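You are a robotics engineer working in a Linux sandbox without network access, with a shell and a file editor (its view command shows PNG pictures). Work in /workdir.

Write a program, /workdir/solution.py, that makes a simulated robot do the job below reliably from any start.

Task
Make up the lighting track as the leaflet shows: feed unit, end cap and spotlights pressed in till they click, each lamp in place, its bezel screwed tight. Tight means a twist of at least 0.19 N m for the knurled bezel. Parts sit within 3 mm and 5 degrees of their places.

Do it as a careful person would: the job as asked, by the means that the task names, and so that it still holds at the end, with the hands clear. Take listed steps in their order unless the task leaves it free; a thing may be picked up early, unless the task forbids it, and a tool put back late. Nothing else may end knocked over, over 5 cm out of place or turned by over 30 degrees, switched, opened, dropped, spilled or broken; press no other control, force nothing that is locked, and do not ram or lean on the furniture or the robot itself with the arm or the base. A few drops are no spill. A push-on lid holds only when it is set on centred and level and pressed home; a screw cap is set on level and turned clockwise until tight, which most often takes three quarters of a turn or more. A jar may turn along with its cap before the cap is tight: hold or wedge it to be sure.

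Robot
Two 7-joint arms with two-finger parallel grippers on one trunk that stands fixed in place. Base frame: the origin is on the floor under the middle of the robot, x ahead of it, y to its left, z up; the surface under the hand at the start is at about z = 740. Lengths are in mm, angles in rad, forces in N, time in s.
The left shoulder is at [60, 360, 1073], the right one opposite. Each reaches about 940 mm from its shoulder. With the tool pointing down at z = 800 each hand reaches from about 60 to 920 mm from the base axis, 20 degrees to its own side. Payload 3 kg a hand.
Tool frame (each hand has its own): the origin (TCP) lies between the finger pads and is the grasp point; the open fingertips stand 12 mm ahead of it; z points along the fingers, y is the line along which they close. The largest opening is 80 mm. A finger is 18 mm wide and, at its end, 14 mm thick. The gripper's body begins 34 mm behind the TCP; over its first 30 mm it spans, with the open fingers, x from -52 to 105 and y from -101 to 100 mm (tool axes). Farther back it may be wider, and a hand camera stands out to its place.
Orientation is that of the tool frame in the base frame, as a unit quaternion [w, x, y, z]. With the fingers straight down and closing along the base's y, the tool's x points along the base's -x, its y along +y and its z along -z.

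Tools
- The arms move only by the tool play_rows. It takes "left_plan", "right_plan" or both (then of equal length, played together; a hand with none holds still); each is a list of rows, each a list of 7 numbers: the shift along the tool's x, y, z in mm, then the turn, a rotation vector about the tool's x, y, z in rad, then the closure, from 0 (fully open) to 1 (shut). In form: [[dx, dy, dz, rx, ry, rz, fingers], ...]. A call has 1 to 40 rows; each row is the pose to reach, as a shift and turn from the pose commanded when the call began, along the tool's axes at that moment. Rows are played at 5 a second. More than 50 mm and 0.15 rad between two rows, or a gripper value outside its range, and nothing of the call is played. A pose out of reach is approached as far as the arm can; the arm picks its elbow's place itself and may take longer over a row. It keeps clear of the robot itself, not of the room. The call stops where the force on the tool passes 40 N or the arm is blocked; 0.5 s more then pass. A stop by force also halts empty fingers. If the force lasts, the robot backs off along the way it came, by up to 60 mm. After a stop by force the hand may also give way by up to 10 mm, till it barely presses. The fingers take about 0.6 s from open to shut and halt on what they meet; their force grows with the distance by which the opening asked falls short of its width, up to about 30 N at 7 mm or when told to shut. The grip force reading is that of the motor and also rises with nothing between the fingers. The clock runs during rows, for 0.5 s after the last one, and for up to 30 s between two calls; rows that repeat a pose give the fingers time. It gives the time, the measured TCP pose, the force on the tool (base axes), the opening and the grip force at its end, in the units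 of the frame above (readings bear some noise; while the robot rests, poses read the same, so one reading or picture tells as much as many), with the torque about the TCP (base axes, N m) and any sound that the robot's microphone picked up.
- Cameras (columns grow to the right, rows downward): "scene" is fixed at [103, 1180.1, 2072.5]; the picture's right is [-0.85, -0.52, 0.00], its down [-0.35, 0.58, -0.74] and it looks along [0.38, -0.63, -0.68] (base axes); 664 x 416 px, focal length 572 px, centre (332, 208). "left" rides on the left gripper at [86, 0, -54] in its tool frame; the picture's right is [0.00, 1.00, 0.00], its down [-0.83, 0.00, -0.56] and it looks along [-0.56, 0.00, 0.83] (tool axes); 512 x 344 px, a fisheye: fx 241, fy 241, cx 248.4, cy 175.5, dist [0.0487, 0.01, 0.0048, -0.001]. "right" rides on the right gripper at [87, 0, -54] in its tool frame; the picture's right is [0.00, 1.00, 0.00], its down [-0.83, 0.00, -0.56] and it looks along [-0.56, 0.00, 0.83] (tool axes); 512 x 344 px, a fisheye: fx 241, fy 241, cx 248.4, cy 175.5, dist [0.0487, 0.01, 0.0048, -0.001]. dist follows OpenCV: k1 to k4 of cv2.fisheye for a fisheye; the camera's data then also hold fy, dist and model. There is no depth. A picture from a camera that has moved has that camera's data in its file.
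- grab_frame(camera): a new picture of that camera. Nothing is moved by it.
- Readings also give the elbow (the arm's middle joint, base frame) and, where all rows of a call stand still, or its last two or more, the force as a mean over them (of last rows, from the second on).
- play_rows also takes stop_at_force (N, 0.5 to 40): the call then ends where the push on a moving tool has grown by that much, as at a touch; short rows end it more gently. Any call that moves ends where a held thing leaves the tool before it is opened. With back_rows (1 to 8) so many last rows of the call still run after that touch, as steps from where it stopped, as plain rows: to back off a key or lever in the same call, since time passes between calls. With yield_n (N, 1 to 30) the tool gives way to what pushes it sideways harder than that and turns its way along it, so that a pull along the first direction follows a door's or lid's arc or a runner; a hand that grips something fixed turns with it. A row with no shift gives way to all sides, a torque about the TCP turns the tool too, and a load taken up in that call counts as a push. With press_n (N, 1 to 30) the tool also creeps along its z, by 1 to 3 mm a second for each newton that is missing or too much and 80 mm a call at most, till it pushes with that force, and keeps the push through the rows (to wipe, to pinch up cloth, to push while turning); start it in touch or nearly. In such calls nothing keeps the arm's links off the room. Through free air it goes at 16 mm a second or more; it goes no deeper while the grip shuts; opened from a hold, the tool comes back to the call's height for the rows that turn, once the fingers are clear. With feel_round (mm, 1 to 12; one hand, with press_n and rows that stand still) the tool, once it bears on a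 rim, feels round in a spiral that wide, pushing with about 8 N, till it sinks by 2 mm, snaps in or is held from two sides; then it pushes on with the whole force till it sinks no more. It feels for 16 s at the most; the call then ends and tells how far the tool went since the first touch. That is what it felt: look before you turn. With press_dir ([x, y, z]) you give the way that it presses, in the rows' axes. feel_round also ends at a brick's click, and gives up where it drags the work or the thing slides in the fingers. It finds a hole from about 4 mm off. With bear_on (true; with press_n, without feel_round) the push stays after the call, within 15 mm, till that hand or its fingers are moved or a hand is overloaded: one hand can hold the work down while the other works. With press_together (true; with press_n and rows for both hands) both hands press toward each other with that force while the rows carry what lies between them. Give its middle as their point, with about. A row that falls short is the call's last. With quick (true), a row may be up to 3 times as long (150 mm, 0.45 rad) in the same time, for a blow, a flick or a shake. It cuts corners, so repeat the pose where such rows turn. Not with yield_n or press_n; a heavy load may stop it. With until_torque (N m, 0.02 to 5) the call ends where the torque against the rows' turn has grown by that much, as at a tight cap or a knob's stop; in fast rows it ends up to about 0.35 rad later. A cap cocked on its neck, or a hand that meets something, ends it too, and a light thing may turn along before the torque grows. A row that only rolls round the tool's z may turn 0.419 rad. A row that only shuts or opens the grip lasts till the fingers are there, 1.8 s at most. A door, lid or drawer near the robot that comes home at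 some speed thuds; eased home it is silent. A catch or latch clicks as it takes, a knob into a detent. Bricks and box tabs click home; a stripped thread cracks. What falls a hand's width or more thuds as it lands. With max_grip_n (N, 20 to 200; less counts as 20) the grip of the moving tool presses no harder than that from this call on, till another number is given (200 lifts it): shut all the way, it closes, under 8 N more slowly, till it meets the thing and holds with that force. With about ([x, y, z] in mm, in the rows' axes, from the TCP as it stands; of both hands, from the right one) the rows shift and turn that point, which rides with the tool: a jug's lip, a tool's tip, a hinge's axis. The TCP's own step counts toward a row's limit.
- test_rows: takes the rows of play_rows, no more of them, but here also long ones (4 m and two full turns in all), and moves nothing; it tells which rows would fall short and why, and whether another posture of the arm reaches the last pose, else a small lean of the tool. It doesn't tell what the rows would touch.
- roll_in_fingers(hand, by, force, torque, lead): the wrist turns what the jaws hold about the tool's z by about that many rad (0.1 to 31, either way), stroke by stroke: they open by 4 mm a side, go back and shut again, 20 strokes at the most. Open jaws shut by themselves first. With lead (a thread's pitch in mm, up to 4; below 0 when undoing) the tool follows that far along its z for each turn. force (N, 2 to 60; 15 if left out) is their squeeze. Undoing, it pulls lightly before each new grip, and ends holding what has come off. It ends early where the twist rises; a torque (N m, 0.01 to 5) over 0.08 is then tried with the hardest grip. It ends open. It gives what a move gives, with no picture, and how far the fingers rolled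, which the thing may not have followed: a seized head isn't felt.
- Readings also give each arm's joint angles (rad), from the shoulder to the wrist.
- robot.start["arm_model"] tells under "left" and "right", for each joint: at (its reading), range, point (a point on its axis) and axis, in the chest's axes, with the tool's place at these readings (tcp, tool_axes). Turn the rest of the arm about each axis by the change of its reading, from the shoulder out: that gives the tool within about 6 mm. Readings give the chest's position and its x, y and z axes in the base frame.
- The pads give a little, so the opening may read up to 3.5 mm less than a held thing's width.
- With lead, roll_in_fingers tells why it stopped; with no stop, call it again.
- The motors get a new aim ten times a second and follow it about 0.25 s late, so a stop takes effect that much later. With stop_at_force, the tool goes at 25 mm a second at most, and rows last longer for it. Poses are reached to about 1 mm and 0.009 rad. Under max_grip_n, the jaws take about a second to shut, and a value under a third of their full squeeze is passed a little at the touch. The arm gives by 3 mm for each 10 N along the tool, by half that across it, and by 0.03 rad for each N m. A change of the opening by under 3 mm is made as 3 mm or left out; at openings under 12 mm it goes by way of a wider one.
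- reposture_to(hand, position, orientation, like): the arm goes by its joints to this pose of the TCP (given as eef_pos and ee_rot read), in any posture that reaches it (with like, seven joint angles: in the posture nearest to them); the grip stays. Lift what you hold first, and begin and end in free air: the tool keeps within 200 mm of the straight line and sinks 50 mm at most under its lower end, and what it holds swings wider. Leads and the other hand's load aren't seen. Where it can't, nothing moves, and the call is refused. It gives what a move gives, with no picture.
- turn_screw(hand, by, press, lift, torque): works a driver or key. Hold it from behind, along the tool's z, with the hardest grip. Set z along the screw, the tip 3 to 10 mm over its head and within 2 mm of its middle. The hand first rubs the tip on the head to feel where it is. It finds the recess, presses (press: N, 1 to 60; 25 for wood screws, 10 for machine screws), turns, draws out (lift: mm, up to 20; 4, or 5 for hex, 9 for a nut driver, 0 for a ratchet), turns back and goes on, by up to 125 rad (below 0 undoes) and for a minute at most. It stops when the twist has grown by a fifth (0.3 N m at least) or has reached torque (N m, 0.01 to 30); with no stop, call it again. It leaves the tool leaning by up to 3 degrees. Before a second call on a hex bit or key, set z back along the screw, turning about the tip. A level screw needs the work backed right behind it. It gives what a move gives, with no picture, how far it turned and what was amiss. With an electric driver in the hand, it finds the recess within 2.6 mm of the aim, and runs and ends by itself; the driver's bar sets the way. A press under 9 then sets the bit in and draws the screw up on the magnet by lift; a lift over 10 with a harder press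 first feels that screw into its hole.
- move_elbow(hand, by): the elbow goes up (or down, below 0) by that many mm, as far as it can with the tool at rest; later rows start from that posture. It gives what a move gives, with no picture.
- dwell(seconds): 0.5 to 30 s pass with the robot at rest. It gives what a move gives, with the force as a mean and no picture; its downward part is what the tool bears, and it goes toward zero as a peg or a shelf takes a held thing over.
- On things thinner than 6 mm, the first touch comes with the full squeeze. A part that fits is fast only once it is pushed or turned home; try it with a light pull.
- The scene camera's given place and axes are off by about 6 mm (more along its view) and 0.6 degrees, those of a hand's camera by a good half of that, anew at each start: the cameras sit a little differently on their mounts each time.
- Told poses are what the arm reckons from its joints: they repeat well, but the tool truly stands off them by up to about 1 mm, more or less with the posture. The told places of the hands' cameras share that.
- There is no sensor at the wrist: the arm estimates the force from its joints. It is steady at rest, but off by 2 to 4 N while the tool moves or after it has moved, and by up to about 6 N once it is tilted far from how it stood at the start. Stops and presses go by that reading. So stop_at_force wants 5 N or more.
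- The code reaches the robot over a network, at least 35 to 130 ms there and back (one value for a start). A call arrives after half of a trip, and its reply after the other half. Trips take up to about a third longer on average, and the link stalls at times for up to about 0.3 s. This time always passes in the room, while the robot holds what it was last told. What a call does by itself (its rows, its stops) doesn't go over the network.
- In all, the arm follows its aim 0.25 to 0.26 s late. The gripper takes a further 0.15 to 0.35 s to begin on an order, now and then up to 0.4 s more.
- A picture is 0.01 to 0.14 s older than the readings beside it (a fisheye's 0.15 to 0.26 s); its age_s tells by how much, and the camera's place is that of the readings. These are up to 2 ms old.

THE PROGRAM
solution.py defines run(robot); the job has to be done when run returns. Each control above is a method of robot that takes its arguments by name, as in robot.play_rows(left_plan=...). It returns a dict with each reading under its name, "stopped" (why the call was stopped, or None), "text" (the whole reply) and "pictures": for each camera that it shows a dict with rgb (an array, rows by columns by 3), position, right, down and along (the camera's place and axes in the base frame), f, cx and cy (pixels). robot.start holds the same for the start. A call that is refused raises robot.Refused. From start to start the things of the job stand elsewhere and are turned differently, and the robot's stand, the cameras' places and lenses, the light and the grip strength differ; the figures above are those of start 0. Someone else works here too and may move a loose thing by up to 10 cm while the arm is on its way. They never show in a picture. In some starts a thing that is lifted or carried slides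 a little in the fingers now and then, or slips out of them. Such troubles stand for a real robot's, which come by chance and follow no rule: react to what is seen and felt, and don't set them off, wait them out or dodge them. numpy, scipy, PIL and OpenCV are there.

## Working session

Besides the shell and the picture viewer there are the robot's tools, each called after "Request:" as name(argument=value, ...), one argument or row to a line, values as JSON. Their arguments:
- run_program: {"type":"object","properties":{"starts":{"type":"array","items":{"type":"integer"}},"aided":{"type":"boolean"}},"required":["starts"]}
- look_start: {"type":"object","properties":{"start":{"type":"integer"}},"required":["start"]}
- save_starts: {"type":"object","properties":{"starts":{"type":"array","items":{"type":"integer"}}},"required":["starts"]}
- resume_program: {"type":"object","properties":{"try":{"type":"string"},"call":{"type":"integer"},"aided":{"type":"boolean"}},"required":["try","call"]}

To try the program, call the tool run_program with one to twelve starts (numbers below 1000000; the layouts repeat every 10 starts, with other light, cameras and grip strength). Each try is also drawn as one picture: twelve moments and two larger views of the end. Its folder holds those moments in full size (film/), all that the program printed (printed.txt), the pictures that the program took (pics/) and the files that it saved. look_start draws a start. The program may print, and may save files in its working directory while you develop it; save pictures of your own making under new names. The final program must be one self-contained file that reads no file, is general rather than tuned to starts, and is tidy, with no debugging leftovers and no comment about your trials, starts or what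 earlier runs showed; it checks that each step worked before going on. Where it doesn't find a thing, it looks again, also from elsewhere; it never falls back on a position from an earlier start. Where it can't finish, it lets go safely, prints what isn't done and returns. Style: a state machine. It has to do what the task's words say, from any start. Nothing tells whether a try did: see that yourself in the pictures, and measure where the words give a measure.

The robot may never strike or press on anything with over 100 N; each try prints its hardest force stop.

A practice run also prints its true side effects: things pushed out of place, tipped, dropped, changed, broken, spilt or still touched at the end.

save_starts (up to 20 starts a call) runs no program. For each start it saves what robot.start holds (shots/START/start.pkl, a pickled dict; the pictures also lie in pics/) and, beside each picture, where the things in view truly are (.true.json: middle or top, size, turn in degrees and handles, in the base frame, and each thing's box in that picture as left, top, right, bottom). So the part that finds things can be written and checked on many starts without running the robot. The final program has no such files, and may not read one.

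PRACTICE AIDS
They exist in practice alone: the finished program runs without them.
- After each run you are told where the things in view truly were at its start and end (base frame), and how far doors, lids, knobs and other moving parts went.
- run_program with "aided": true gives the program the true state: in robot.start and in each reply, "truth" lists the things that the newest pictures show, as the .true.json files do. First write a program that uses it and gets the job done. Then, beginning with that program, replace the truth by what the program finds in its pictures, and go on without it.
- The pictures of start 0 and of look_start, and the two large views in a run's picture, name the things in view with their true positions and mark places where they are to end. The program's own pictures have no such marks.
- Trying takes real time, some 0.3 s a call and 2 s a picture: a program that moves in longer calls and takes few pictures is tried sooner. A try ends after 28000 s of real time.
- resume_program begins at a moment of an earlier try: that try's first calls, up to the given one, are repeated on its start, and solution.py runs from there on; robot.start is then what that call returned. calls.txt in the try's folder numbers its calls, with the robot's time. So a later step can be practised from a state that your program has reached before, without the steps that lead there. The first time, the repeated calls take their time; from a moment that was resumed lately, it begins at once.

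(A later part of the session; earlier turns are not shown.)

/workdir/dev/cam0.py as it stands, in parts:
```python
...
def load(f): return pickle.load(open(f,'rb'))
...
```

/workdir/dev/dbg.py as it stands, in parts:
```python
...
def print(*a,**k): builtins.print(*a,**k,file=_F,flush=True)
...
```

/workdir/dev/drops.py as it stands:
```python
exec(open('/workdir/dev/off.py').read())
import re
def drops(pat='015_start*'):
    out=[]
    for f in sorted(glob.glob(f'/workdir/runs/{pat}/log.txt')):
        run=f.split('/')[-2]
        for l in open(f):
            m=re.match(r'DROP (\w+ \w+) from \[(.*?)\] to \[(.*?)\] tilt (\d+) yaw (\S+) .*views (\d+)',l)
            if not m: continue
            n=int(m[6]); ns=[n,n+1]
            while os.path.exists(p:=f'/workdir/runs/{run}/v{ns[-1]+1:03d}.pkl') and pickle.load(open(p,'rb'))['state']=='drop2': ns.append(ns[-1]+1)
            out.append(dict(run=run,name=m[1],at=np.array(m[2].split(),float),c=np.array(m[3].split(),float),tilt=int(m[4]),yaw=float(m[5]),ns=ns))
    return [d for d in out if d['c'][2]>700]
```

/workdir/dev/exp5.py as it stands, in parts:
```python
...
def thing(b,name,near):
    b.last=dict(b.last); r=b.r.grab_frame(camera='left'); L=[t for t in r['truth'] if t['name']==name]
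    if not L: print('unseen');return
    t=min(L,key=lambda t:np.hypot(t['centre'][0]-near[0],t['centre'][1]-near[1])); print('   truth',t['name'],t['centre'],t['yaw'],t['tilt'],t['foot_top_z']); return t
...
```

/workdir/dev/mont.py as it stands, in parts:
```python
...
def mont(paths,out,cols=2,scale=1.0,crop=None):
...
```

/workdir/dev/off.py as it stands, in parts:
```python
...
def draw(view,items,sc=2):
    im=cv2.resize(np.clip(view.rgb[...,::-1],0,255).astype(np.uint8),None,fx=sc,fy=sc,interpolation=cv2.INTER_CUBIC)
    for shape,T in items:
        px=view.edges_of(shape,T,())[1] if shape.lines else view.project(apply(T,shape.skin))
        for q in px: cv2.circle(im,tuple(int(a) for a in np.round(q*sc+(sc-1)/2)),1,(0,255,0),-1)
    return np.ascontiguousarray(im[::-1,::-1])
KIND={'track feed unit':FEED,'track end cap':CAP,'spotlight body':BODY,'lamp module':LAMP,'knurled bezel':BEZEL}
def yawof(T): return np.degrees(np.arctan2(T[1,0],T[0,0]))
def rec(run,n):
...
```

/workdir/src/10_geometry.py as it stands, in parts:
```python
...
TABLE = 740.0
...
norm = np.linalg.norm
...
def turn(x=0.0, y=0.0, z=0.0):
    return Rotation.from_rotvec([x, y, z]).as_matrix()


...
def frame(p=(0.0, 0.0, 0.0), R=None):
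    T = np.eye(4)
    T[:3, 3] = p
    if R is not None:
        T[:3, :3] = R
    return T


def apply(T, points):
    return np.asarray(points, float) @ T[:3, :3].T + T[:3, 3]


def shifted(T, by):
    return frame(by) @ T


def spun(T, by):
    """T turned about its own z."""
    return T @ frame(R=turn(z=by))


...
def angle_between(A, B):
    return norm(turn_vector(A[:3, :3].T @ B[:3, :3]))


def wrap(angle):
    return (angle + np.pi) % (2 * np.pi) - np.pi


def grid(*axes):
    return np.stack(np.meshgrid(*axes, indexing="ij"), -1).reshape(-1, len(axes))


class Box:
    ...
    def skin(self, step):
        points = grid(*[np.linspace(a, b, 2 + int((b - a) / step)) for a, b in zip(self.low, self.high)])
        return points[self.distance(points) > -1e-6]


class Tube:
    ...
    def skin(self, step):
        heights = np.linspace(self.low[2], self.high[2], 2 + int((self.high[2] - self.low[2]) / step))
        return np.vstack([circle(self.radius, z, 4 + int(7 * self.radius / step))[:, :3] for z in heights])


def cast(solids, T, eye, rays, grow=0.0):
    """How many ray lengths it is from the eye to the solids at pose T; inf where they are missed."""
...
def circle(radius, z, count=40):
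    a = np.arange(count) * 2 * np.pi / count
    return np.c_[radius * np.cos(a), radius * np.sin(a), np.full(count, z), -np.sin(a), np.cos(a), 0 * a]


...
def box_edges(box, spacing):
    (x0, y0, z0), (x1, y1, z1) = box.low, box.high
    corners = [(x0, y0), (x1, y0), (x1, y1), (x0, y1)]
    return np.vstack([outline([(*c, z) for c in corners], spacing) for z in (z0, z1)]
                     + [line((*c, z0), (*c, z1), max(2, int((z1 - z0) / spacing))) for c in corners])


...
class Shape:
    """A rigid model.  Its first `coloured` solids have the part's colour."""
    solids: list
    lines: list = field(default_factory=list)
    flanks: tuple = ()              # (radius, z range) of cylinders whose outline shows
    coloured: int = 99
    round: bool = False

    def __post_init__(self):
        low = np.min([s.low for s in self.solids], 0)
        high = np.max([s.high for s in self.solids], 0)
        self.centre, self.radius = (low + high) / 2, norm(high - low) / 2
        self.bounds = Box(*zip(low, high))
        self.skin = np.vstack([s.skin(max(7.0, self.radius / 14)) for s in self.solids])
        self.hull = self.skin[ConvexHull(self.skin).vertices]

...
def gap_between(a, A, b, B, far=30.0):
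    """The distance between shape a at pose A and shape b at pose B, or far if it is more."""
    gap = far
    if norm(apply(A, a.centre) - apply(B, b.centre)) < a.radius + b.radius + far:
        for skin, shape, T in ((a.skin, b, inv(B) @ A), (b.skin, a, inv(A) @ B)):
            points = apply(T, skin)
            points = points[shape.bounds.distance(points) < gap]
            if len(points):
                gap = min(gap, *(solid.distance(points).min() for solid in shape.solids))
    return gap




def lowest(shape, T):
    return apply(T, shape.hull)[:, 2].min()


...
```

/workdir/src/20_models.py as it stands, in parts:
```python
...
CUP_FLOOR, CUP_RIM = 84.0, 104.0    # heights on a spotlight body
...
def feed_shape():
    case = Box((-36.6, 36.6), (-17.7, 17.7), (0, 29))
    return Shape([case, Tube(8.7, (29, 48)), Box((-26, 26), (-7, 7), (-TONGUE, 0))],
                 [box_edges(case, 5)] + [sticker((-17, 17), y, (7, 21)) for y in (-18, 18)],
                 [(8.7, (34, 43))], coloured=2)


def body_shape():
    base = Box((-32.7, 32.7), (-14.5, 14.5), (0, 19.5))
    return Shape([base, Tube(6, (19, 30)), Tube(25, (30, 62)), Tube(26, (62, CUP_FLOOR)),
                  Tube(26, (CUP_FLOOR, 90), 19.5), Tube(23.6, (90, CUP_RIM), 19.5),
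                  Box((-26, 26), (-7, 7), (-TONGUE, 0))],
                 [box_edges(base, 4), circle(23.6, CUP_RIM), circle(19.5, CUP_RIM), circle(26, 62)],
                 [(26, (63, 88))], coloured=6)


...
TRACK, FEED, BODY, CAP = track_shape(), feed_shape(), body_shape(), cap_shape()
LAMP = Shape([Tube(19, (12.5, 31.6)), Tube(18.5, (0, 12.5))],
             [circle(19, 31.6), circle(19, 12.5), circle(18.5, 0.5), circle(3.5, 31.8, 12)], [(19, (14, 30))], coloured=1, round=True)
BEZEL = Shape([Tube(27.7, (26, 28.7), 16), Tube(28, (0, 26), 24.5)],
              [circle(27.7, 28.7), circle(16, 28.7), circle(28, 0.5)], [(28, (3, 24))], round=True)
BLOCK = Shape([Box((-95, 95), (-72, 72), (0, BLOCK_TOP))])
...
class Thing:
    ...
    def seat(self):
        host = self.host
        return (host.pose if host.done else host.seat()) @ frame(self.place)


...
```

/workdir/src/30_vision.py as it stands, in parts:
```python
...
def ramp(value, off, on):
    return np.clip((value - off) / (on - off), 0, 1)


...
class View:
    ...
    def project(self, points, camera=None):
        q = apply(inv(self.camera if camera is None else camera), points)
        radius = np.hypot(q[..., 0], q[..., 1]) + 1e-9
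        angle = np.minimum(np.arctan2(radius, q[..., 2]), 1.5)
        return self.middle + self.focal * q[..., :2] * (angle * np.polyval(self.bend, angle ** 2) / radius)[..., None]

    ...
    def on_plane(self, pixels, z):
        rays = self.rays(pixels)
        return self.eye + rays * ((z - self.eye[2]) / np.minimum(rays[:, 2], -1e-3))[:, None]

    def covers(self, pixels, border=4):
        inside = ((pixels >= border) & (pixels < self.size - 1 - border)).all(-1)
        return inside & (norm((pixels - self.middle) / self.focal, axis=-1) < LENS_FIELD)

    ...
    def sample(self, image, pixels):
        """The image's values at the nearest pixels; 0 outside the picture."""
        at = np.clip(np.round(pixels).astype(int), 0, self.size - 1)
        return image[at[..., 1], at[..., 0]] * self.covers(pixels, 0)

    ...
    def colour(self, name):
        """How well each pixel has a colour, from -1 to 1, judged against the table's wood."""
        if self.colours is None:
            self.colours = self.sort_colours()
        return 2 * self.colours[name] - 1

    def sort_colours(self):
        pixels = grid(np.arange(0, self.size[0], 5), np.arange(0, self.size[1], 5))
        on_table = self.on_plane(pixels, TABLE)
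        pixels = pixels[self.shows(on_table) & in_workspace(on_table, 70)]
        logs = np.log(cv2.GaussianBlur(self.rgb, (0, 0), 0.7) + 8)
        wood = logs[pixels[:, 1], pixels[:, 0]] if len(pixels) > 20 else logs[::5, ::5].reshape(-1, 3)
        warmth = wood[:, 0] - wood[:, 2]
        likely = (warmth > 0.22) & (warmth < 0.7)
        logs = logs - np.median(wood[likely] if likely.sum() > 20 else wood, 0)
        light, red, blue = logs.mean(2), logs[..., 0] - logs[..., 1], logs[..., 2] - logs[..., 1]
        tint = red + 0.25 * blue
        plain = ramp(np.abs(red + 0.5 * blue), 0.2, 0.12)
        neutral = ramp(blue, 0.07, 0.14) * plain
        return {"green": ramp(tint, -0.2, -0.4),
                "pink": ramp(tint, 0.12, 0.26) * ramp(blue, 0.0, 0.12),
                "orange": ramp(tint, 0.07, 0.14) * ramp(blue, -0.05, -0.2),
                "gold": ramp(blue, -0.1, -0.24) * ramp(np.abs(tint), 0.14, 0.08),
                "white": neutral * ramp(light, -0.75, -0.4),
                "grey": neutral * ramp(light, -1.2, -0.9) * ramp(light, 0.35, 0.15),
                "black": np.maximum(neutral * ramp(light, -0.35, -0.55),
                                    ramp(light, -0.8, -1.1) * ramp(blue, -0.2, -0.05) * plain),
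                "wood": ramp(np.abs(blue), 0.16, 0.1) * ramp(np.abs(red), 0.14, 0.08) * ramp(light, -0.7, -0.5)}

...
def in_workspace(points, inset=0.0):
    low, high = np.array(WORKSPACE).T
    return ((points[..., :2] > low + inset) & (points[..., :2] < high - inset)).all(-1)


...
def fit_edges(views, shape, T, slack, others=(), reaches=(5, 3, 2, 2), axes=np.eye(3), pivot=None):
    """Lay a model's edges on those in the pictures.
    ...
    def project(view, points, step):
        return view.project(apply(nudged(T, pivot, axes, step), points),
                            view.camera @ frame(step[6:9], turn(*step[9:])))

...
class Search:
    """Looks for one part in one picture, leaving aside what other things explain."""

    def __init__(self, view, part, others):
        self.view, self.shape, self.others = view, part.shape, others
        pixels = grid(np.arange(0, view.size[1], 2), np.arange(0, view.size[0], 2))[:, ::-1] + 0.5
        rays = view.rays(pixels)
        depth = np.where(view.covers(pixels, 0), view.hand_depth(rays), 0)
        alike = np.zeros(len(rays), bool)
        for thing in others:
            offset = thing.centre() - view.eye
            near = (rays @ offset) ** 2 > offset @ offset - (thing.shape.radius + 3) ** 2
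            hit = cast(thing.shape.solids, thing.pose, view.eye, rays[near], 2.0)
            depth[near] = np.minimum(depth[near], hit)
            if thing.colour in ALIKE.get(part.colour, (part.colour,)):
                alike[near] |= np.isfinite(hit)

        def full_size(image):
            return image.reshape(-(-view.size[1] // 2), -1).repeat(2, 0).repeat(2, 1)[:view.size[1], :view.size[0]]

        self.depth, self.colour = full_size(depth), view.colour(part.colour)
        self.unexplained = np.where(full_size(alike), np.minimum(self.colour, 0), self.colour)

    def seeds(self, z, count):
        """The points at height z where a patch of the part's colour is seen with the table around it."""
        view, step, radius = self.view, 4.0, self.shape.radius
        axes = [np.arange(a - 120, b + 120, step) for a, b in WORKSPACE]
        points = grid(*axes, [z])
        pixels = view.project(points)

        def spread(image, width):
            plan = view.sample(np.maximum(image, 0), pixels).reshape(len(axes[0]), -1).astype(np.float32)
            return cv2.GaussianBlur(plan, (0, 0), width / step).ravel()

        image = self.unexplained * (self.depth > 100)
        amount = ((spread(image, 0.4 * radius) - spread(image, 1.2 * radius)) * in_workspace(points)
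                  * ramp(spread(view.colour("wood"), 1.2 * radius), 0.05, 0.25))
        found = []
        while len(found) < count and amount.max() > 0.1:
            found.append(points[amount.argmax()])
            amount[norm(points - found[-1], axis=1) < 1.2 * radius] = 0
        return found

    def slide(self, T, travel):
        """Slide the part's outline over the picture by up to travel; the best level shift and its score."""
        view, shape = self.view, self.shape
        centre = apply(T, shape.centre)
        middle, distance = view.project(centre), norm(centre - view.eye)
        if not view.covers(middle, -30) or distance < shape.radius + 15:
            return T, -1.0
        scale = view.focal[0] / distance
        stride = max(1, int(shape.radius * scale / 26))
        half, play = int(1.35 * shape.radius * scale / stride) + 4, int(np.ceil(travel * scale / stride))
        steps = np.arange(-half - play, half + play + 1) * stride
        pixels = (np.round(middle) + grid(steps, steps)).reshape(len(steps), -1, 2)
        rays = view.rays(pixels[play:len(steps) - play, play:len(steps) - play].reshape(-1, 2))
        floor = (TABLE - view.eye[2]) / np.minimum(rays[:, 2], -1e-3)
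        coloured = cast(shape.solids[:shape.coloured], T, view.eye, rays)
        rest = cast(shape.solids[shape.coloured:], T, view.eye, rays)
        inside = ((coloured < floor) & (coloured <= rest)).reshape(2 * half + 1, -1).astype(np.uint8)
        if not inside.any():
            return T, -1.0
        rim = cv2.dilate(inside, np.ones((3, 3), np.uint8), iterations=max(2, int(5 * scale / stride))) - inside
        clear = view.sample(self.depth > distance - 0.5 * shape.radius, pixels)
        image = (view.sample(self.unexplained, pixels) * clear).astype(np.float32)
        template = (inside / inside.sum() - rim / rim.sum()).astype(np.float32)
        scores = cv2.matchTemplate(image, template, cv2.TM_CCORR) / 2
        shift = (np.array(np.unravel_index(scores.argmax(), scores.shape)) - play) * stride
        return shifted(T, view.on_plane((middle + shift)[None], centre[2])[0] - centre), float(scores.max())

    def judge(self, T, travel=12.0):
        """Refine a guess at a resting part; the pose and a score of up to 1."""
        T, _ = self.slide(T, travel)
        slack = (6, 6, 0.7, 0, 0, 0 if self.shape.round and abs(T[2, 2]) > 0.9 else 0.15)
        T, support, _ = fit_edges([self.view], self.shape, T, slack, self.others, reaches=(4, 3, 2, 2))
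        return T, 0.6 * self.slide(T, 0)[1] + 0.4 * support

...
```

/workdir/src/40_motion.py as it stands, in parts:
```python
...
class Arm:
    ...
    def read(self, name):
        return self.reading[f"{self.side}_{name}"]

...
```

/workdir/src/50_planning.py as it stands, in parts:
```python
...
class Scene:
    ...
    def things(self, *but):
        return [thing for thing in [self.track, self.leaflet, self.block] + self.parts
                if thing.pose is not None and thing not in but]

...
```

View /workdir/v/a.png

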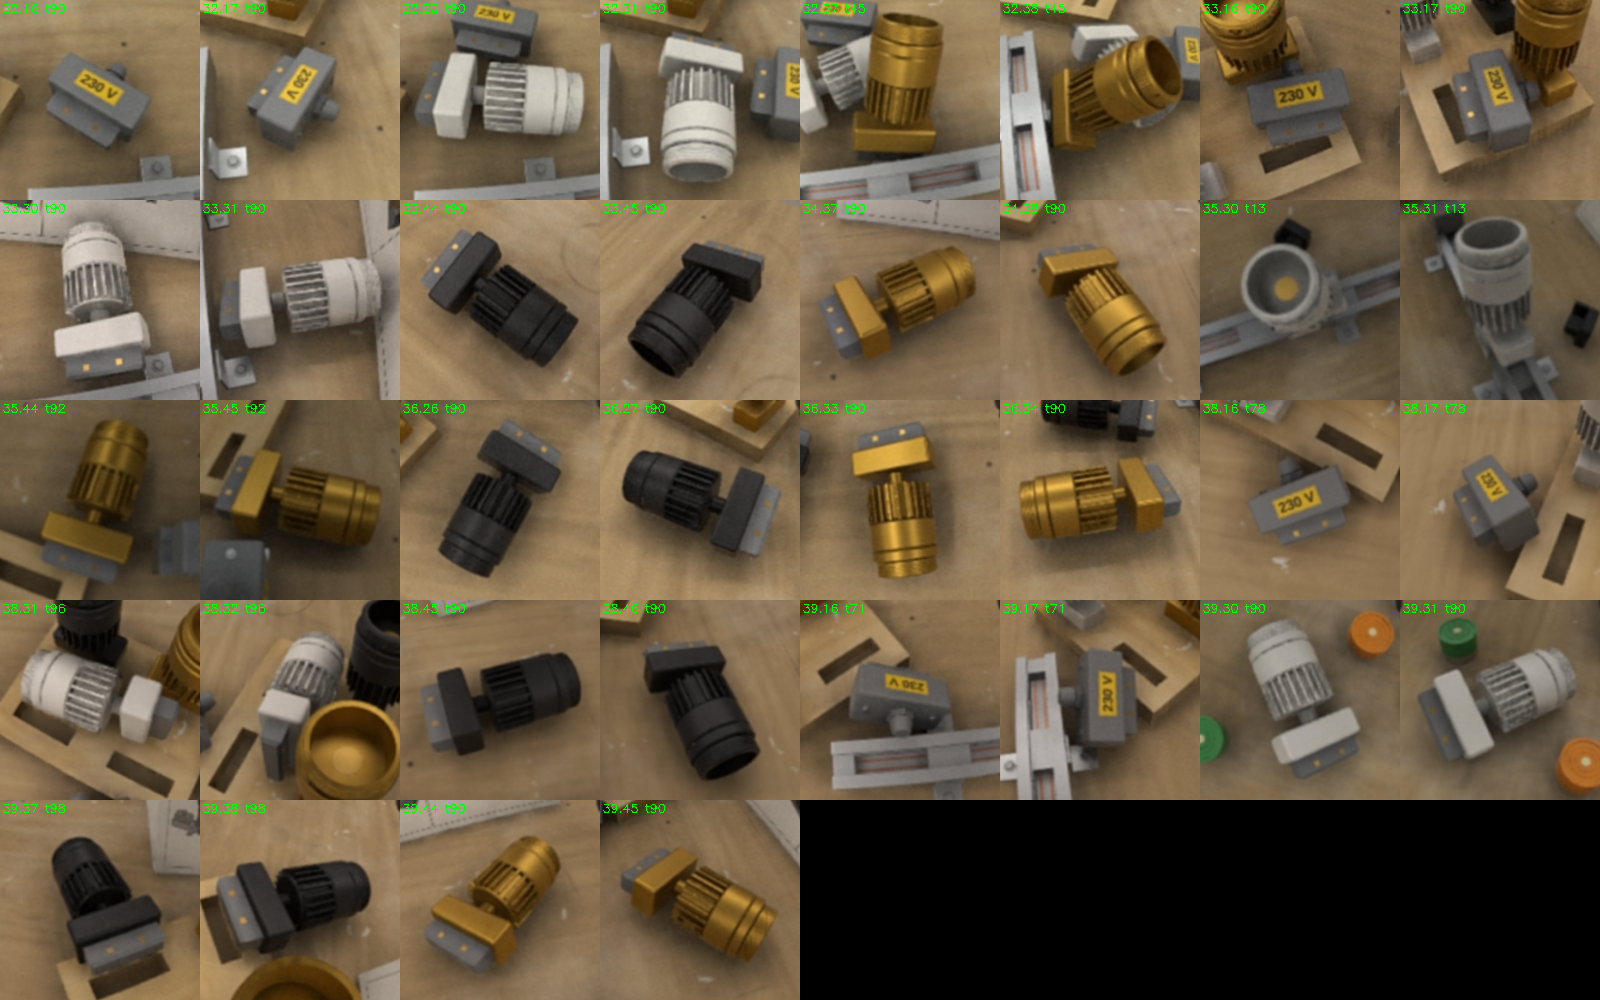

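```bash
cd /workdir; cp -r src src_v1; python3 - <<'E'
p='src/10_geometry.py'; s=open(p).read()
s=s.replace('''    """A rigid model.  Its first `coloured` solids have the part's colour."""
    solids: list
    lines: list = field(default_factory=list)
    flanks: tuple = ()              # (radius, z range) of cylinders whose outline shows
    coloured: int = 99
    round: bool = False
''','''    """A rigid model."""
    solids: list
    lines: list = field(default_factory=list)
    flanks: tuple = ()              # (radius, z range) of cylinders whose outline shows
    coloured: int = None            # so many of the solids have the part's colour, the others are grey
    spins: int = 1                  # in so many turns about its z it looks the same

    @property
    def round(self):
        return self.spins > 2
''')
s=s.replace('''        self.centre, self.radius = (low + high) / 2, norm(high - low) / 2
''','''        self.coloured = self.coloured or len(self.solids)
        self.centre, self.radius = (low + high) / 2, norm(high - low) / 2
''')
s=s.replace("    return gap\n\n\n\n\ndef lowest","    return gap\n\n\ndef lowest")
open(p,'w').write(s)

p='src/20_models.py'; s=open(p).read()
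s=s.replace("[(8.7, (34, 43))], coloured=2)","[(8.2, (36, 45))], coloured=2, spins=2)")
s=s.replace('''                 [box_edges(base, 4), circle(23.6, CUP_RIM), circle(19.5, CUP_RIM), circle(26, 62)],
                 [(26, (63, 88))], coloured=6)''','''                 [box_edges(base, 4), circle(23.6, CUP_RIM), circle(19.5, CUP_RIM), circle(26, 62)],
                 [(26, (63, 88)), (23.6, (92, 103)), (6, (20, 30))], coloured=6, spins=2)''')
s=s.replace("coloured=1, round=True)","coloured=1, spins=48)")
s=s.replace("[(19, (14, 30))]","[(19, (14, 30)), (18.5, (2, 11))]")
s=s.replace("[circle(27.7, 28.7), circle(16, 28.7), circle(28, 0.5)], [(28, (3, 24))], round=True)","[circle(27.7, 28.7), circle(16, 28.7), circle(28, 0.5), circle(24.5, 0)], [(28, (3, 24))], spins=48)")
open(p,'w').write(s)

p='src/30_vision.py'; s=open(p).read()
s=s.replace('''                "wood": ramp(''','''                "metal": ramp(blue, 0.04, 0.11) * plain,
                "wood": ramp(''')
a=s.index("        self.depth, self.colour = full_size(depth)")
b=s.index("    def seeds(self")
s=s[:a]+'''        self.depth = full_size(depth)
        self.unexplained = np.where(full_size(alike), np.minimum(view.colour(part.colour), 0), view.colour(part.colour))

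'''+s[b:]
a=s.index("    def slide(self")
b=s.index("    def judge(self")
s=s[:a]+'''    def match(self, T, travel):
        """Slide the part's outline over the picture by up to travel.

        Returns scores of up to 1 for a square of pixels, the first of these and their spacing.
        """
        view, shape = self.view, self.shape
        centre = apply(T, shape.centre)
        middle, distance = view.project(centre), norm(centre - view.eye)
        nothing = np.zeros((1, 1)), middle, 1
        if not view.covers(middle, -30) or distance < shape.radius + 15:
            return nothing
        scale = view.focal[0] / distance
        stride = max(1, int(shape.radius * scale / 20))
        half, play = int(1.25 * shape.radius * scale / stride) + 4, int(np.ceil(travel * scale / stride))
        key = (*np.round(middle), stride, half, play)
        if self.patch[0] != key:
            steps = np.arange(-half - play, half + play + 1) * stride
            pixels = (np.round(middle) + grid(steps, steps)).reshape(len(steps), -1, 2)
            clear = view.sample(self.depth, pixels) > distance - 0.5 * shape.radius
            images = [(view.sample(image, pixels) * clear).astype(np.float32)
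                      for image in (self.unexplained, view.colour("metal"))]
            self.patch = key, images, view.rays(pixels[play:len(steps) - play, play:len(steps) - play].reshape(-1, 2))
        _, images, rays = self.patch
        depths = [cast(solids, T, view.eye, rays).reshape(2 * half + 1, -1)
                  for solids in (shape.solids[:shape.coloured], shape.solids[shape.coloured:])]
        whole = np.isfinite(np.minimum(*depths)).astype(np.uint8)
        coloured = whole * (depths[0] <= depths[1])
        grey = (whole - coloured) * (T[2, 2] < 0.9)         # that of an upright part may be in a slot
        if not (coloured + grey).any():
            return nothing
        rim = cv2.dilate(whole, np.ones((3, 3), np.uint8), iterations=max(2, int(5 * scale / stride))) - whole
        area = (coloured + grey).sum()
        scores = sum(cv2.matchTemplate(image, template.astype(np.float32), cv2.TM_CCORR) / 2
                     for image, template in zip(images, (coloured / area - rim / rim.sum(), grey / area)))
        return scores, middle - play * stride, stride

    def slide(self, T, travel):
        """The pose after the best level shift of up to travel, and its score."""
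        scores, first, stride = self.match(T, travel)
        pixel = first + stride * np.array(np.unravel_index(scores.argmax(), scores.shape))
        centre = apply(T, self.shape.centre)
        return shifted(T, self.view.on_plane(pixel[None], centre[2])[0] - centre), float(scores.max())

'''+s[b:]
s=s.replace("        self.view, self.shape, self.others = view, part.shape, others\n","        self.view, self.shape, self.others, self.patch = view, part.shape, others, (None,)\n")
s=s.replace("slack = (6, 6, 0.7, 0, 0, 0 if","slack = (6, 6, 0, 0, 0, 0 if")
s+='''

def orientations(shape):
    """Rotations that cover all the ways in which a part can lie."""
    rotations = []
    for tilt in np.linspace(0, np.pi, 11):
        for way in np.linspace(0, 2 * np.pi, 1 + int(20 * np.sin(tilt)), endpoint=False):
            rotations += [turn(z=way) @ turn(x=tilt) @ turn(z=spin) for spin in np.arange(0, 2 * np.pi / shape.spins, np.pi / 6)]
    return rotations


class Sighting:
    """Finds how a part lies, whichever way that is, from pictures that were taken from several sides."""

    def __init__(self, views, part, others):
        self.views, self.shape, self.others = views, part.shape, others
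        self.searches = [Search(view, part, others) for view in views]

    def blob(self, near):
        """The point round a place where all pictures show a patch of the part's colour."""
        span = np.arange(-60, 61, 4.0)
        points = grid(near[0] + span, near[1] + span, np.arange(TABLE + 12, TABLE + 165, 4.0))
        amounts = []
        for search in self.searches:
            view = search.view
            width = 0.3 * self.shape.radius * view.focal[0] / norm(near - view.eye)
            image = np.maximum(search.unexplained * (search.depth > 100), 0).astype(np.float32)
            amounts.append(view.sample(cv2.GaussianBlur(image, (0, 0), width), view.project(points)))
        return points[np.mean(np.sqrt(amounts), 0).argmax()]

    def place(self, rotations, centre, travel):
        """For each rotation the (pose, score) of the best place round a centre, best first."""
        span = np.linspace(-travel, travel, 15)
        points = centre + grid(span, span, span)
        pixels = [view.project(points) for view in self.views]
        results = []
        for R in rotations:
            T = frame(centre - R @ self.shape.centre, R)
            total = -0.02 * np.maximum(0, TABLE - lowest(self.shape, T) + centre[2] - points[:, 2])
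            for search, at in zip(self.searches, pixels):
                scores, first, stride = search.match(T, 1.5 * travel)
                index = np.clip(np.round((at - first) / stride).astype(int), 0, len(scores) - 1)
                total += scores[index[:, 0], index[:, 1]] / len(pixels)
            results.append((shifted(T, points[total.argmax()] - centre), total.max()))
        return sorted(results, key=lambda result: -result[1])

    def refine(self, T):
        """The pose after fitting outline and edges, and a score of up to 1."""
        shape = self.shape
        for step in (0.16, 0.08):
            turns = grid([-step, 0, step], [-step, 0, step], [0] if shape.round else [-step, 0, step])
            T = self.place([T[:3, :3] @ turn(*each) for each in turns], apply(T, shape.centre), 7)[0][0]
        slack = (4, 4, 4, 0.1, 0.1, 0 if shape.round else 0.1)
        T, support, _ = fit_edges(self.views, shape, T, slack, self.others, (4, 3, 2, 2), T[:3, :3])
        outline = np.mean([search.slide(T, 0)[1] for search in self.searches])
        return T, 0.6 * outline + 0.4 * support

    def best(self, near):
        """The best (pose, score) round a place."""
        guesses = []
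        for T, _ in self.place(orientations(self.shape), self.blob(near), 0.45 * self.shape.radius):
            if len(guesses) < 8 and all(turn_between(self.shape, T, other) > 0.5 for other in guesses):
                guesses.append(T)
        return max(map(self.refine, guesses), key=lambda fit: fit[1])
'''
open(p,'w').write(s)
p='src/10_geometry.py'; s=open(p).read()
s+='''

def alike_poses(shape, T):
    """The poses in which a shape looks as it does at T."""
    return [spun(T, 2 * np.pi * k / shape.spins) for k in range(shape.spins)]


def turn_between(shape, A, B):
    """The angle between two poses of a shape, leaving aside what can't be seen."""
    if shape.round:
        return np.arccos(np.clip(A[:3, 2] @ B[:3, 2], -1, 1))
    return min(angle_between(A, each) for each in alike_poses(shape, B))
'''
open(p,'w').write(s)
E
cat > dev/t14.py <<'E'
exec(open('/workdir/dev/drops.py').read())
rng=np.random.default_rng(0); res=[]
for pat in sys.argv[2:]:
  known={}
  for d in drops('015_start'+pat):
    L=[rec(d['run'],n) for n in d['ns'][2:]]; views=[l[0] for l in L]; S=L[0][2]; P=L[0][1]['P']
    for p in S.parts:
        if p.name in known: p.pose=known[p.name]
    t=min((t for t in L[-1][1]['truth'] if KIND.get(t['name']) is P.shape),key=lambda t:norm(d['c']-t['centre'])); c=np.array(t['centre'])
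    t0=time.time(); G=Sighting(views,P,S.things(P)); near=np.r_[c[:2]+rng.normal(0,12,2),765]
    b=G.blob(near); T,q=G.best(near); known[P.name]=T
    e=apply(T,P.shape.centre)-c; tilt=np.degrees(np.arccos(np.clip(T[2,2],-1,1)))
    k=1 if P.shape is CAP else 2; dy=0 if P.shape.round else np.degrees(wrap(k*np.radians(yawof(T)-t['yaw']))/k)
    bad=norm(e)>4 or abs(tilt-t['tilt'])>5 or abs(dy)>6
    print(d['run'][-2:],d['ns'][2],f"{d['name']:16s} q{q:.2f} blob{norm(b-c):.0f} e{np.round(e,1)} tilt{tilt:.0f}/{t['tilt']} yaw{dy:.0f} {time.time()-t0:.0f}s",'BAD' if bad else '',flush=True)
    res.append((d,T,q))
pickle.dump(res,open(sys.argv[1],'wb'))
E
export OMP_NUM_THREADS=1 OPENBLAS_NUM_THREADS=1
(timeout 560 python3 dev/t14.py /tmp/ra.pkl 32 33 34 35 31 > /tmp/a.txt 2>&1 &  timeout 560 python3 dev/t14.py /tmp/rb.pkl 36 38 39 37 40 > /tmp/b.txt 2>&1; wait); cat /tmp/a.txt /tmp/b.txt | grep -v "/0 yaw0 [0-9]*s $"; cat /tmp/a.txt /tmp/b.txt | grep  "/0 yaw0 [0-9]*s $" | awk '{print $5}' | sort | tr '\n' ' '
```

```text
32 16 feed unit        q0.78 blob9 e[ 1.6 -1.   0.7] tilt89/90 yaw0 15s 
/workdir/src/30_vision.py:76: RuntimeWarning: invalid value encountered in multiply
  return image[at[..., 1], at[..., 0]] * self.covers(pixels, 0)
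32 30 white spotlight  q0.47 blob44 e[-5.7 -3.9 13.7] tilt111/90 yaw-30 16s BAD
32 37 gold spotlight   q0.85 blob18 e[ 1.1 -0.6  2.1] tilt45/45 yaw0 15s 
32 44 black spotlight  q0.72 blob50 e[ 1.6 -0.3  1.3] tilt0/0 yaw-1 15s 
33 16 feed unit        q0.74 blob15 e[ 0.6  0.8 -1.2] tilt90/90 yaw0 15s 
33 23 end cap          q0.80 blob3 e[-0.3 -0.1 -1. ] tilt178/180 yaw0 28s 
33 30 white spotlight  q0.64 blob13 e[ 0.7  0.7 -0.3] tilt89/90 yaw-1 18s 
33 37 gold spotlight   q0.87 blob27 e[0.3 0.5 0.3] tilt1/0 yaw-1 16s 
33 44 black spotlight  q0.88 blob7 e[ 0.7  0.1 -0.8] tilt90/90 yaw-0 18s 
33 65 pink lamp        q0.89 blob10 e[ 0.3  0.1 -0.1] tilt91/90 yaw0 4s 
34 16 feed unit        q0.84 blob8 e[ 0.7  0.9 -0.4] tilt1/0 yaw-0 15s 
34 23 end cap          q0.62 blob15 e[-0.5  1.5 -2. ] tilt22/22 yaw0 28s 
34 30 white spotlight  q0.86 blob15 e[ 1.1  0.4 -0.7] tilt0/0 yaw-0 18s 
34 37 gold spotlight   q0.85 blob12 e[ 0.9 -0.3 -1.3] tilt91/90 yaw1 20s 
34 44 black spotlight  q0.73 blob46 e[ 1.3  0.2 -0.5] tilt1/0 yaw-0 17s 
34 51 orange lamp      q0.88 blob8 e[ 0.5 -0.2 -0.6] tilt90/90 yaw0 4s 
35 16 feed unit        q0.21 blob152 e[ 47.6  69.2 135.8] tilt161/0 yaw-85 14s BAD
35 23 end cap          q0.76 blob4 e[ 0.2 -0.3  0.4] tilt89/90 yaw2 31s 
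35 30 white spotlight  q0.39 blob34 e[ 1.2  4.3 14.2] tilt169/13 yaw-89 16s BAD
35 37 black spotlight  q0.47 blob29 e[-1.9 -1.7 22.2] tilt162/0 yaw-38 15s BAD
35 44 gold spotlight   q0.79 blob2 e[ 0.9 -1.6 -0.4] tilt91/92 yaw0 19s 
35 86 gold bezel       q0.90 blob4 e[ 0.2 -0.4 -0.2] tilt89/90 yaw0 3s 
31 52 gold bezel       q0.88 blob10 e[ 1.9 -0.3  0.4] tilt178/180 yaw0 3s 
36 19 end cap          q0.83 blob4 e[-0.2  0.3 -1.3] tilt178/180 yaw-1 28s 
36 26 black spotlight  q0.83 blob10 e[ 0.1  0.6 -1.2] tilt90/90 yaw0 18s 
36 33 gold spotlight   q0.85 blob15 e[-1.5 -0.1 -0.8] tilt90/90 yaw-0 18s 
36 40 white spotlight  q0.58 blob35 e[-0.1  0.3 -0.1] tilt0/0 yaw-4 16s 
36 47 pink lamp        q0.86 blob15 e[ 0.3  0.1 -0.4] tilt90/90 yaw0 4s 
36 61 orange lamp      q0.86 blob10 e[ 0.8  0.8 -0.9] tilt176/174 yaw0 4s 
36 68 white bezel      q0.81 blob13 e[ 0.2  0.7 -0. ] tilt179/180 yaw0 3s 
36 75 black bezel      q0.61 blob18 e[-1.3  0.3  2.7] tilt44/36 yaw0 3s BAD
38 16 feed unit        q0.75 blob20 e[ 1.3 -0.3 -0.3] tilt79/78 yaw1 13s 
38 24 end cap          q0.77 blob4 e[-0.4  1.7 -0.6] tilt177/180 yaw0 29s 
/workdir/src/30_vision.py:76: RuntimeWarning: invalid value encountered in multiply
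  return image[at[..., 1], at[..., 0]] * self.covers(pixels, 0)
38 31 white spotlight  q0.80 blob22 e[ 0.  -0.4 -0.4] tilt96/96 yaw-15 17s BAD
38 45 black spotlight  q0.86 blob11 e[ 0.2 -1.1 -0.3] tilt90/90 yaw1 18s 
38 87 black bezel      q0.80 blob13 e[0.2 0.  0.2] tilt90/90 yaw0 3s 
39 16 feed unit        q0.71 blob14 e[-1.3  0.3 -0.9] tilt72/71 yaw-1 14s 
39 23 end cap          q0.78 blob6 e[ 0.4  0.  -0.5] tilt90/90 yaw-75 29s BAD
39 30 white spotlight  q0.78 blob12 e[1.7 0.1 0.1] tilt90/90 yaw-0 18s 
39 37 black spotlight  q0.82 blob13 e[ 0.1  0.7 -1.4] tilt98/98 yaw-1 18s 
39 44 gold spotlight   q0.88 blob8 e[ 0.8 -0.6 -1.9] tilt90/90 yaw-0 19s 
39 51 orange lamp      q0.85 blob13 e[ 0.6  0.1 -0.1] tilt91/90 yaw0 4s 
39 72 gold bezel       q0.87 blob12 e[ 1.1 -0.1  0.6] tilt178/180 yaw0 3s 
39 79 white bezel      q0.21 blob94 e[-53.3  31.1  45.8] tilt74/180 yaw0 3s BAD
37 36 orange lamp      q0.85 blob14 e[ 0.7 -0.4 -0.5] tilt178/180 yaw0 4s 
37 43 green lamp       q0.90 blob8 e[ 0.6 -2.1  1. ] tilt90/90 yaw0 4s 
40 54 gold bezel       q0.63 blob24 e[ 0.1 -0.6 -0.1] tilt33/33 yaw0 3s 
40 68 white bezel      q0.77 blob4 e[ 0.7 -1.7  0.9] tilt89/90 yaw0 3s 
q0.64 q0.77 q0.80 q0.80 q0.80 q0.81 q0.81 q0.81 q0.81 q0.81 q0.82 q0.85 q0.86 q0.86 q0.86 q0.87 q0.87 q0.87 q0.87 q0.88 q0.89 q0.89 q0.89 q0.89 q0.90 q0.90 q0.90 q0.90 q0.91 q0.91 q0.92 q0.92 q0.92 q0.92 q0.92 q0.92 q0.92 q0.93 q0.93 q0.93 q0.93 q0.93 q0.93 q0.93 q0.93 q0.94 
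```

```bash
cd /workdir; export OMP_NUM_THREADS=1 OPENBLAS_NUM_THREADS=1; cat > dev/t15.py <<'E'
exec(open('/workdir/dev/off.py').read())
ims=[]
for a in sys.argv[1:]:
    run,n=a.split(':'); run=glob.glob(f'/workdir/runs/{run}')[0].split('/')[-1]
    v,r,S=rec(run,int(n)); P=r['P']; s=Search(v,P,S.things(P))
    ims.append(draw(v,[],1)); m=((s.unexplained+1)*127).astype(np.uint8); m=np.dstack([m,m,np.where(s.depth<100,160,m)]).astype(np.uint8); ims.append(m[::-1,::-1])
mont(ims,'/workdir/v/a.png',4,0.78)
E
timeout 100 python3 dev/t15.py 015_start32:30 015_start32:31 015_start35:16 015_start35:17 015_start35:30 015_start35:31 015_start35:37 015_start35:38 015_start39:79 015_start39:81 2>/dev/null
```

```text
(no output)
```

View /workdir/v/a.png

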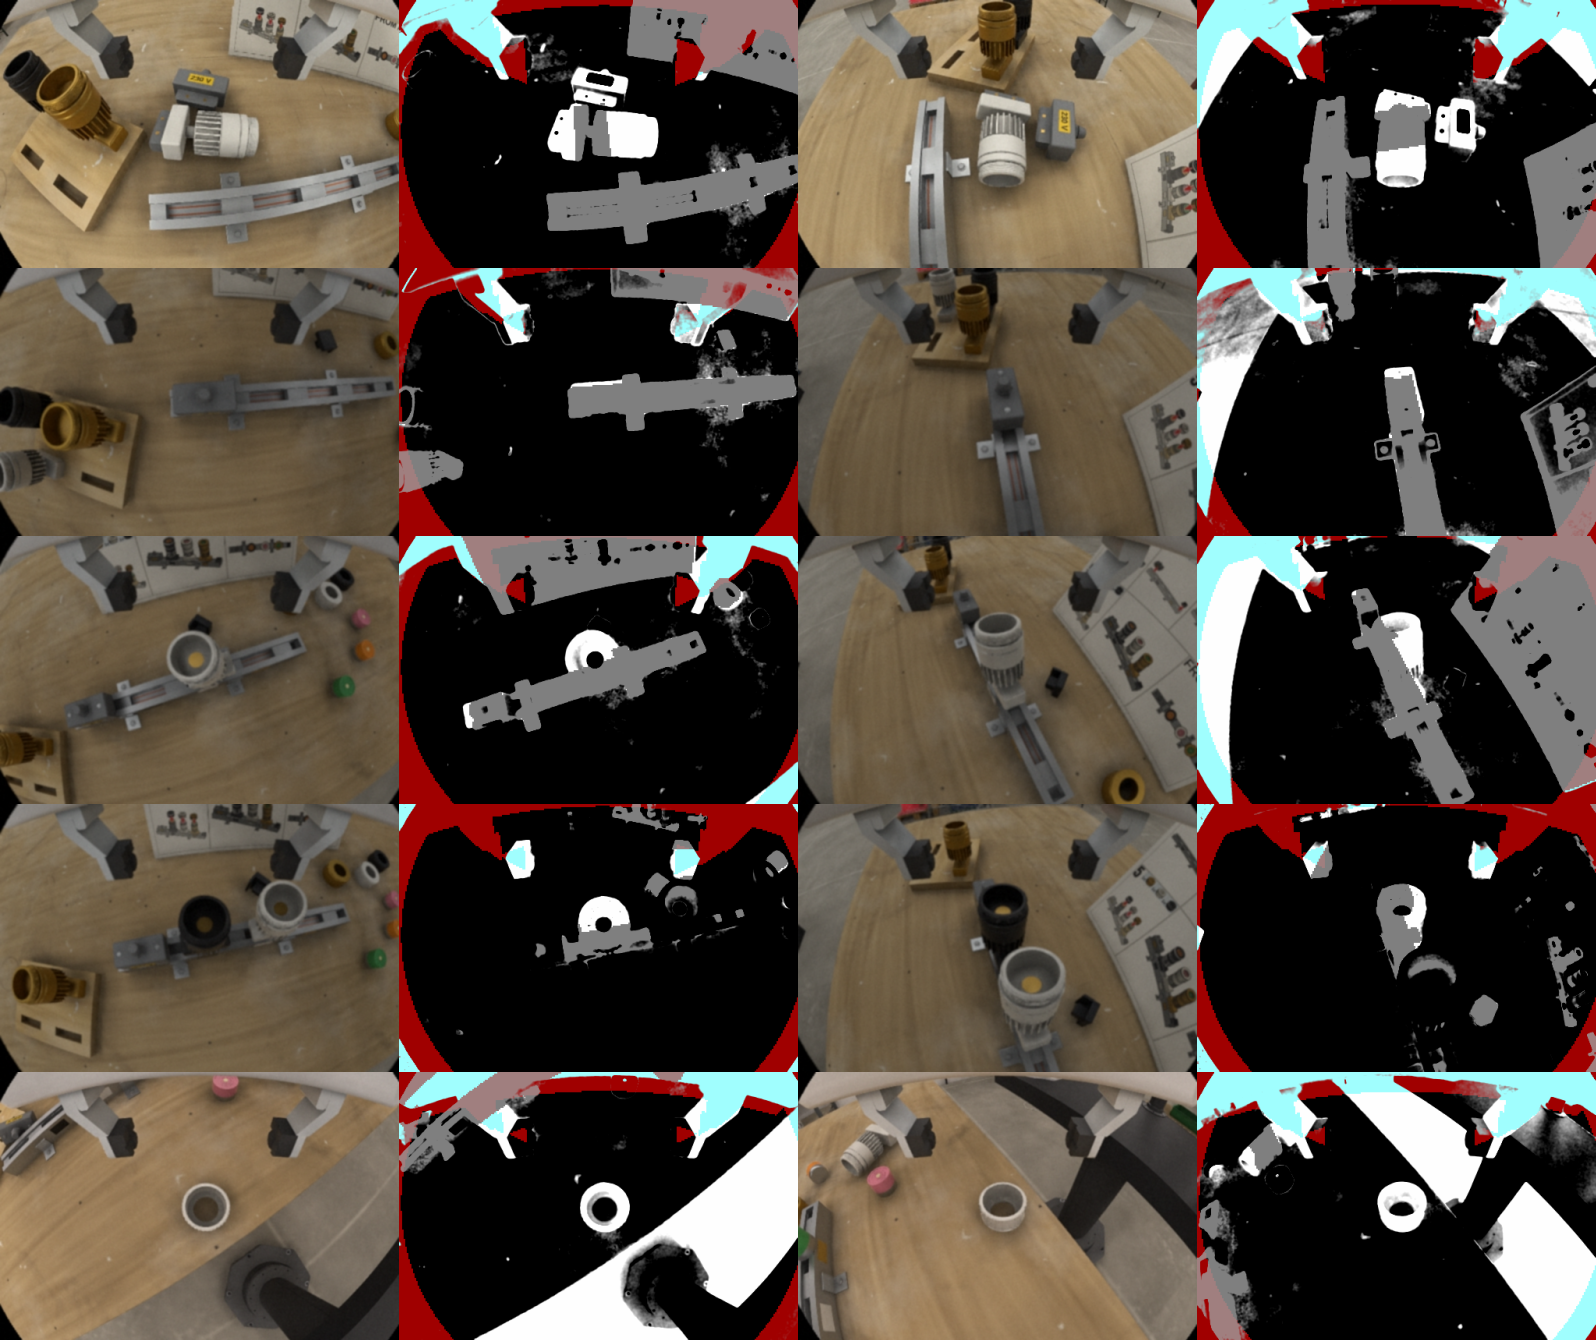

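```bash
cd /workdir; python3 - <<'E'
p='src/30_vision.py'; s=open(p).read()
s=s.replace("        return image[at[..., 1], at[..., 0]] * self.covers(pixels, 0)","        return np.where(self.covers(pixels, 0), image[at[..., 1], at[..., 0]], 0)")
s=s.replace('''    """Looks for one part in one picture, leaving aside what other things explain."""

    def __init__(self, view, part, others):''','''    """Looks for one part in one picture.  Colour that other things explain counts only by doubt."""

    def __init__(self, view, part, others, doubt=0.0):''')
s=s.replace("        alike = np.zeros(len(rays), bool)\n","        alike = ~in_workspace(view.on_plane(pixels, TABLE))\n")
s=s.replace('''        self.unexplained = np.where(full_size(alike), np.minimum(view.colour(part.colour), 0), view.colour(part.colour))
''','''        self.unexplained, self.fitting = (np.minimum(view.colour(part.colour), np.where(full_size(alike), most, 1))
                                          for most in (0.0, doubt))
''')
s=s.replace('''for image in (self.unexplained, view.colour("metal"))]''','''for image in (self.fitting, view.colour("metal"), self.unexplained)]''')
s=s.replace("(coloured / area - rim / rim.sum(), grey / area)","(coloured / area, grey / area, rim / -float(rim.sum()))")
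s=s.replace("self.searches = [Search(view, part, others) for view in views]","self.searches = [Search(view, part, others, 0.6) for view in views]")
s=s.replace('''        return points[np.mean(np.sqrt(amounts), 0).argmax()]''','''        return points[(np.mean(np.sqrt(amounts), 0) - norm(points[:, :2] - near[:2], axis=1) / 400).argmax()]''')
s=s.replace('''        span = np.linspace(-travel, travel, 15)''','''        span = np.linspace(-travel, travel, 19 if travel > 10 else 11)''')
s=s.replace('''        return T, 0.6 * outline + 0.4 * support

    def best(self, near):
        """The best (pose, score) round a place."""
        guesses = []
        for T, _ in self.place(orientations(self.shape), self.blob(near), 0.45 * self.shape.radius):
            if len(guesses) < 8 and all(turn_between(self.shape, T, other) > 0.5 for other in guesses):
                guesses.append(T)
        return max(map(self.refine, guesses), key=lambda fit: fit[1])
''','''        skin = apply(T, shape.skin[shape.skin[:, 2] >= 0])
        overlap = -min(thing.shape.distance(thing.pose, skin).min() for thing in self.others)
        return T, 0.6 * outline + 0.4 * support - 0.1 * ramp(overlap, 3, 12)

    def best(self, near, likely=()):
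        """The best (pose, score) round a place; likely poses are tried in any case."""
        guesses = []
        for T, _ in self.place(orientations(self.shape), self.blob(near), 0.65 * self.shape.radius):
            if len(guesses) < 8 and all(turn_between(self.shape, T, other) > 0.5 for other in guesses):
                guesses.append(T)
        guesses += [T for T in likely if norm(T[:2, 3] - near[:2]) < 100]
        return max(map(self.refine, guesses), key=lambda fit: fit[1])
''')
open(p,'w').write(s)
p='dev/t14.py'; s=open(p).read()
s=s.replace("G.best(near)","G.best(near,[P.seat()] if not P.shape.round else [])")
open(p,'w').write(s)
E
export OMP_NUM_THREADS=1 OPENBLAS_NUM_THREADS=1
(timeout 570 python3 dev/t14.py /tmp/ra.pkl 32 33 34 35 31 > /tmp/a.txt 2>&1 &  timeout 570 python3 dev/t14.py /tmp/rb.pkl 36 38 39 37 40 > /tmp/b.txt 2>&1; wait); cat /tmp/a.txt /tmp/b.txt | grep  "BAD\|q0.[0-6]\|rror"; cat /tmp/a.txt /tmp/b.txt | awk '{print $5}' | sort | tr '\n' ' ' | sed 's/q0.//g'; tail -n2 /tmp/a.txt /tmp/b.txt
```

```text
32 30 white spotlight  q0.66 blob36 e[ 0.6 -1.1  1.1] tilt90/90 yaw-1 24s 
33 30 white spotlight  q0.67 blob15 e[ 0.6  0.7 -0.3] tilt89/90 yaw-1 25s 
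35 16 feed unit        q0.65 blob25 e[-0.1 -0.3  0.2] tilt1/0 yaw0 24s 
36 40 white spotlight  q0.69 blob35 e[ 0.5  0.5 -0.1] tilt1/0 yaw2 25s 
39 16 feed unit        q0.58 blob20 e[ 2.3 -0.2 -1.3] tilt116/71 yaw-2 21s BAD
39 23 end cap          q0.78 blob6 e[ 0.4  0.  -0.5] tilt90/90 yaw-77 41s BAD
58 65 66 67 69 71 74 74 74 74 75 76 77 77 78 78 78 78 78 79 80 80 80 80 80 81 81 81 81 82 82 82 83 83 83 85 85 85 85 85 85 85 86 86 86 86 86 86 87 87 87 87 87 88 88 88 88 89 89 89 90 90 90 90 91 91 92 92 92 92 92 92 92 93 93 94 94 94 ==> /tmp/a.txt <==
34 88 gold bezel       q0.87 blob5 e[ 0.3  1.5 -0.8] tilt0/0 yaw0 5s 
35 16 feed unit        q0.65 blob25 e[-0.1 -0.3  0.2] tilt1/0 yaw0 24s 

==> /tmp/b.txt <==
40 61 black bezel      q0.80 blob4 e[ 0.8 -0.8  1.1] tilt0/0 yaw0 5s 
40 68 white bezel      q0.77 blob5 e[ 0.7 -1.7  0.9] tilt89/90 yaw0 5s 
```

```bash
cd /workdir; grep -ah "out of reach" runs/01[345]*/log.txt runs/01[34]*/printed.txt | grep -v "joint 7" | sed 's/.*| \(left\|right\) hand out/\1/' | cut -c1-170 | head; python3 - <<'E'
import pickle,glob,numpy as np
Q=[]
for f in glob.glob('/workdir/runs/015*/calls.pkl'):
    for n,st,name,k,r in pickle.load(open(f,'rb')):
        h='left' if 'left_eef_pos' in r else 'right'
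        if h+'_joint angles' in r: Q.append(r[h+'_joint angles']+[r[h+'_elbow'][2]])
Q=np.array(Q); np.set_printoptions(precision=2,suppress=True); print(np.percentile(Q,[0,1,10,50,90,99,100],axis=0))
E
grep -ah "held_pose" runs/015*/log.txt runs/014_start2[678]/printed.txt runs/013*/printed.txt | awk '{print}' | sed 's/fit held_pose//' | python3 -c "
import sys,re,numpy as np
for l in sys.stdin:
    d=np.array(re.search(r' d\[(.*?)\]',l)[1].split(),float); r=np.array(re.search(r'rot\[(.*?)\]',l)[1].split(),float); q=float(re.search(r'q(\S+)',l)[1])
    if np.linalg.norm(d)>2.2 or np.linalg.norm(r)>2.5 or q<0.65: print(l.rstrip())
"
```

```text
[[  -0.74   -0.66   -0.76    0.7    -1.15   -0.18   -2.81 1040.  ]
 [  -0.46   -0.57   -0.6     0.79   -1.06    0.13   -2.61 1067.33]
 [  -0.17    0.22   -0.27    1.     -0.27    0.51   -1.16 1155.1 ]
 [   0.24    0.69   -0.01    1.6    -0.02    0.88   -0.   1265.9 ]
 [   0.53    1.07    0.28    2.28    0.17    1.16    0.94 1363.12]
 [   0.88    1.37    0.71    2.62    0.53    1.6     1.54 1387.1 ]
 [   1.12    1.45    0.78    2.86    0.66    1.8     1.6  1391.9 ]]
     v28 q0.92 d[-0.5 -0.9  2.5] rot[-0.2  0.3 -0.6] err[ 0.4 -0.8  1.6] yaw-0.4 tilt0.2/0
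     v25 q0.89 d[-0.6 -1.5  2.7] rot[-0.1  0.1 -0.2] err[ 0.5 -1.4  2. ] yaw-0.3 tilt0.5/0
     v28 q0.79 d[-1.3 -0.2  2.6] rot[ 0.2 -0.3  0.1] err[-0.  -0.3  2. ] yaw-0.8 tilt0.4/0
     v15 q0.50 d[ 1.   2.6 -3.4] rot[ 2.2 -1.7 -0.3] err[ 0.2  1.1 -3.3] yaw-13.9 tilt3.5/0
     v16 q0.50 d[-0.2  1.3 -0.1] rot[ 0.8 -0.1 -0.8] err[ 0.5  1.3 -3.8] yaw-15.8 tilt4.3/1
     v17 q0.43 d[0.2 0.4 0.3] rot[ 0.5 -0.2 -0.4] err[-0.4  1.5 -4.2] yaw-16.3 tilt4.8/2
     v18 q0.39 d[0.1 0.7 0. ] rot[ 0.6 -0.2  0.3] err[-0.5  1.6 -3.5] yaw-15.2 tilt4.9/2
     v19 q0.40 d[0.7 1.  0.8] rot[ 1.5 -1.2  4. ] err[ 0.1  2.4 -3.2] yaw-11.4 tilt5.6/2
     v14 q0.76 d[0.5 0.9 0.3] rot[ 0.8 -1.7  4.3] err[0.4 0.2 0.7] yaw-1.6 tilt1.6/0
     v17 q0.72 d[-0.1 -0.   1.1] rot[0.1 2.9 0.2] err[ 0.1 -0.1  0.2] yaw-0.8 tilt3.6/0
     v26 q0.80 d[ 0.4  1.  -1. ] rot[-0.8  0.8 -2.3] err[ 2.   2.1 -2.6] yaw-0.7 tilt0.9/0
     v28 q0.64 d[-0.5 -0.4  0.2] rot[ 0.   0.4 -0.4] err[ 0.5 -1.  -2.3] yaw-0.7 tilt0.5/0
```

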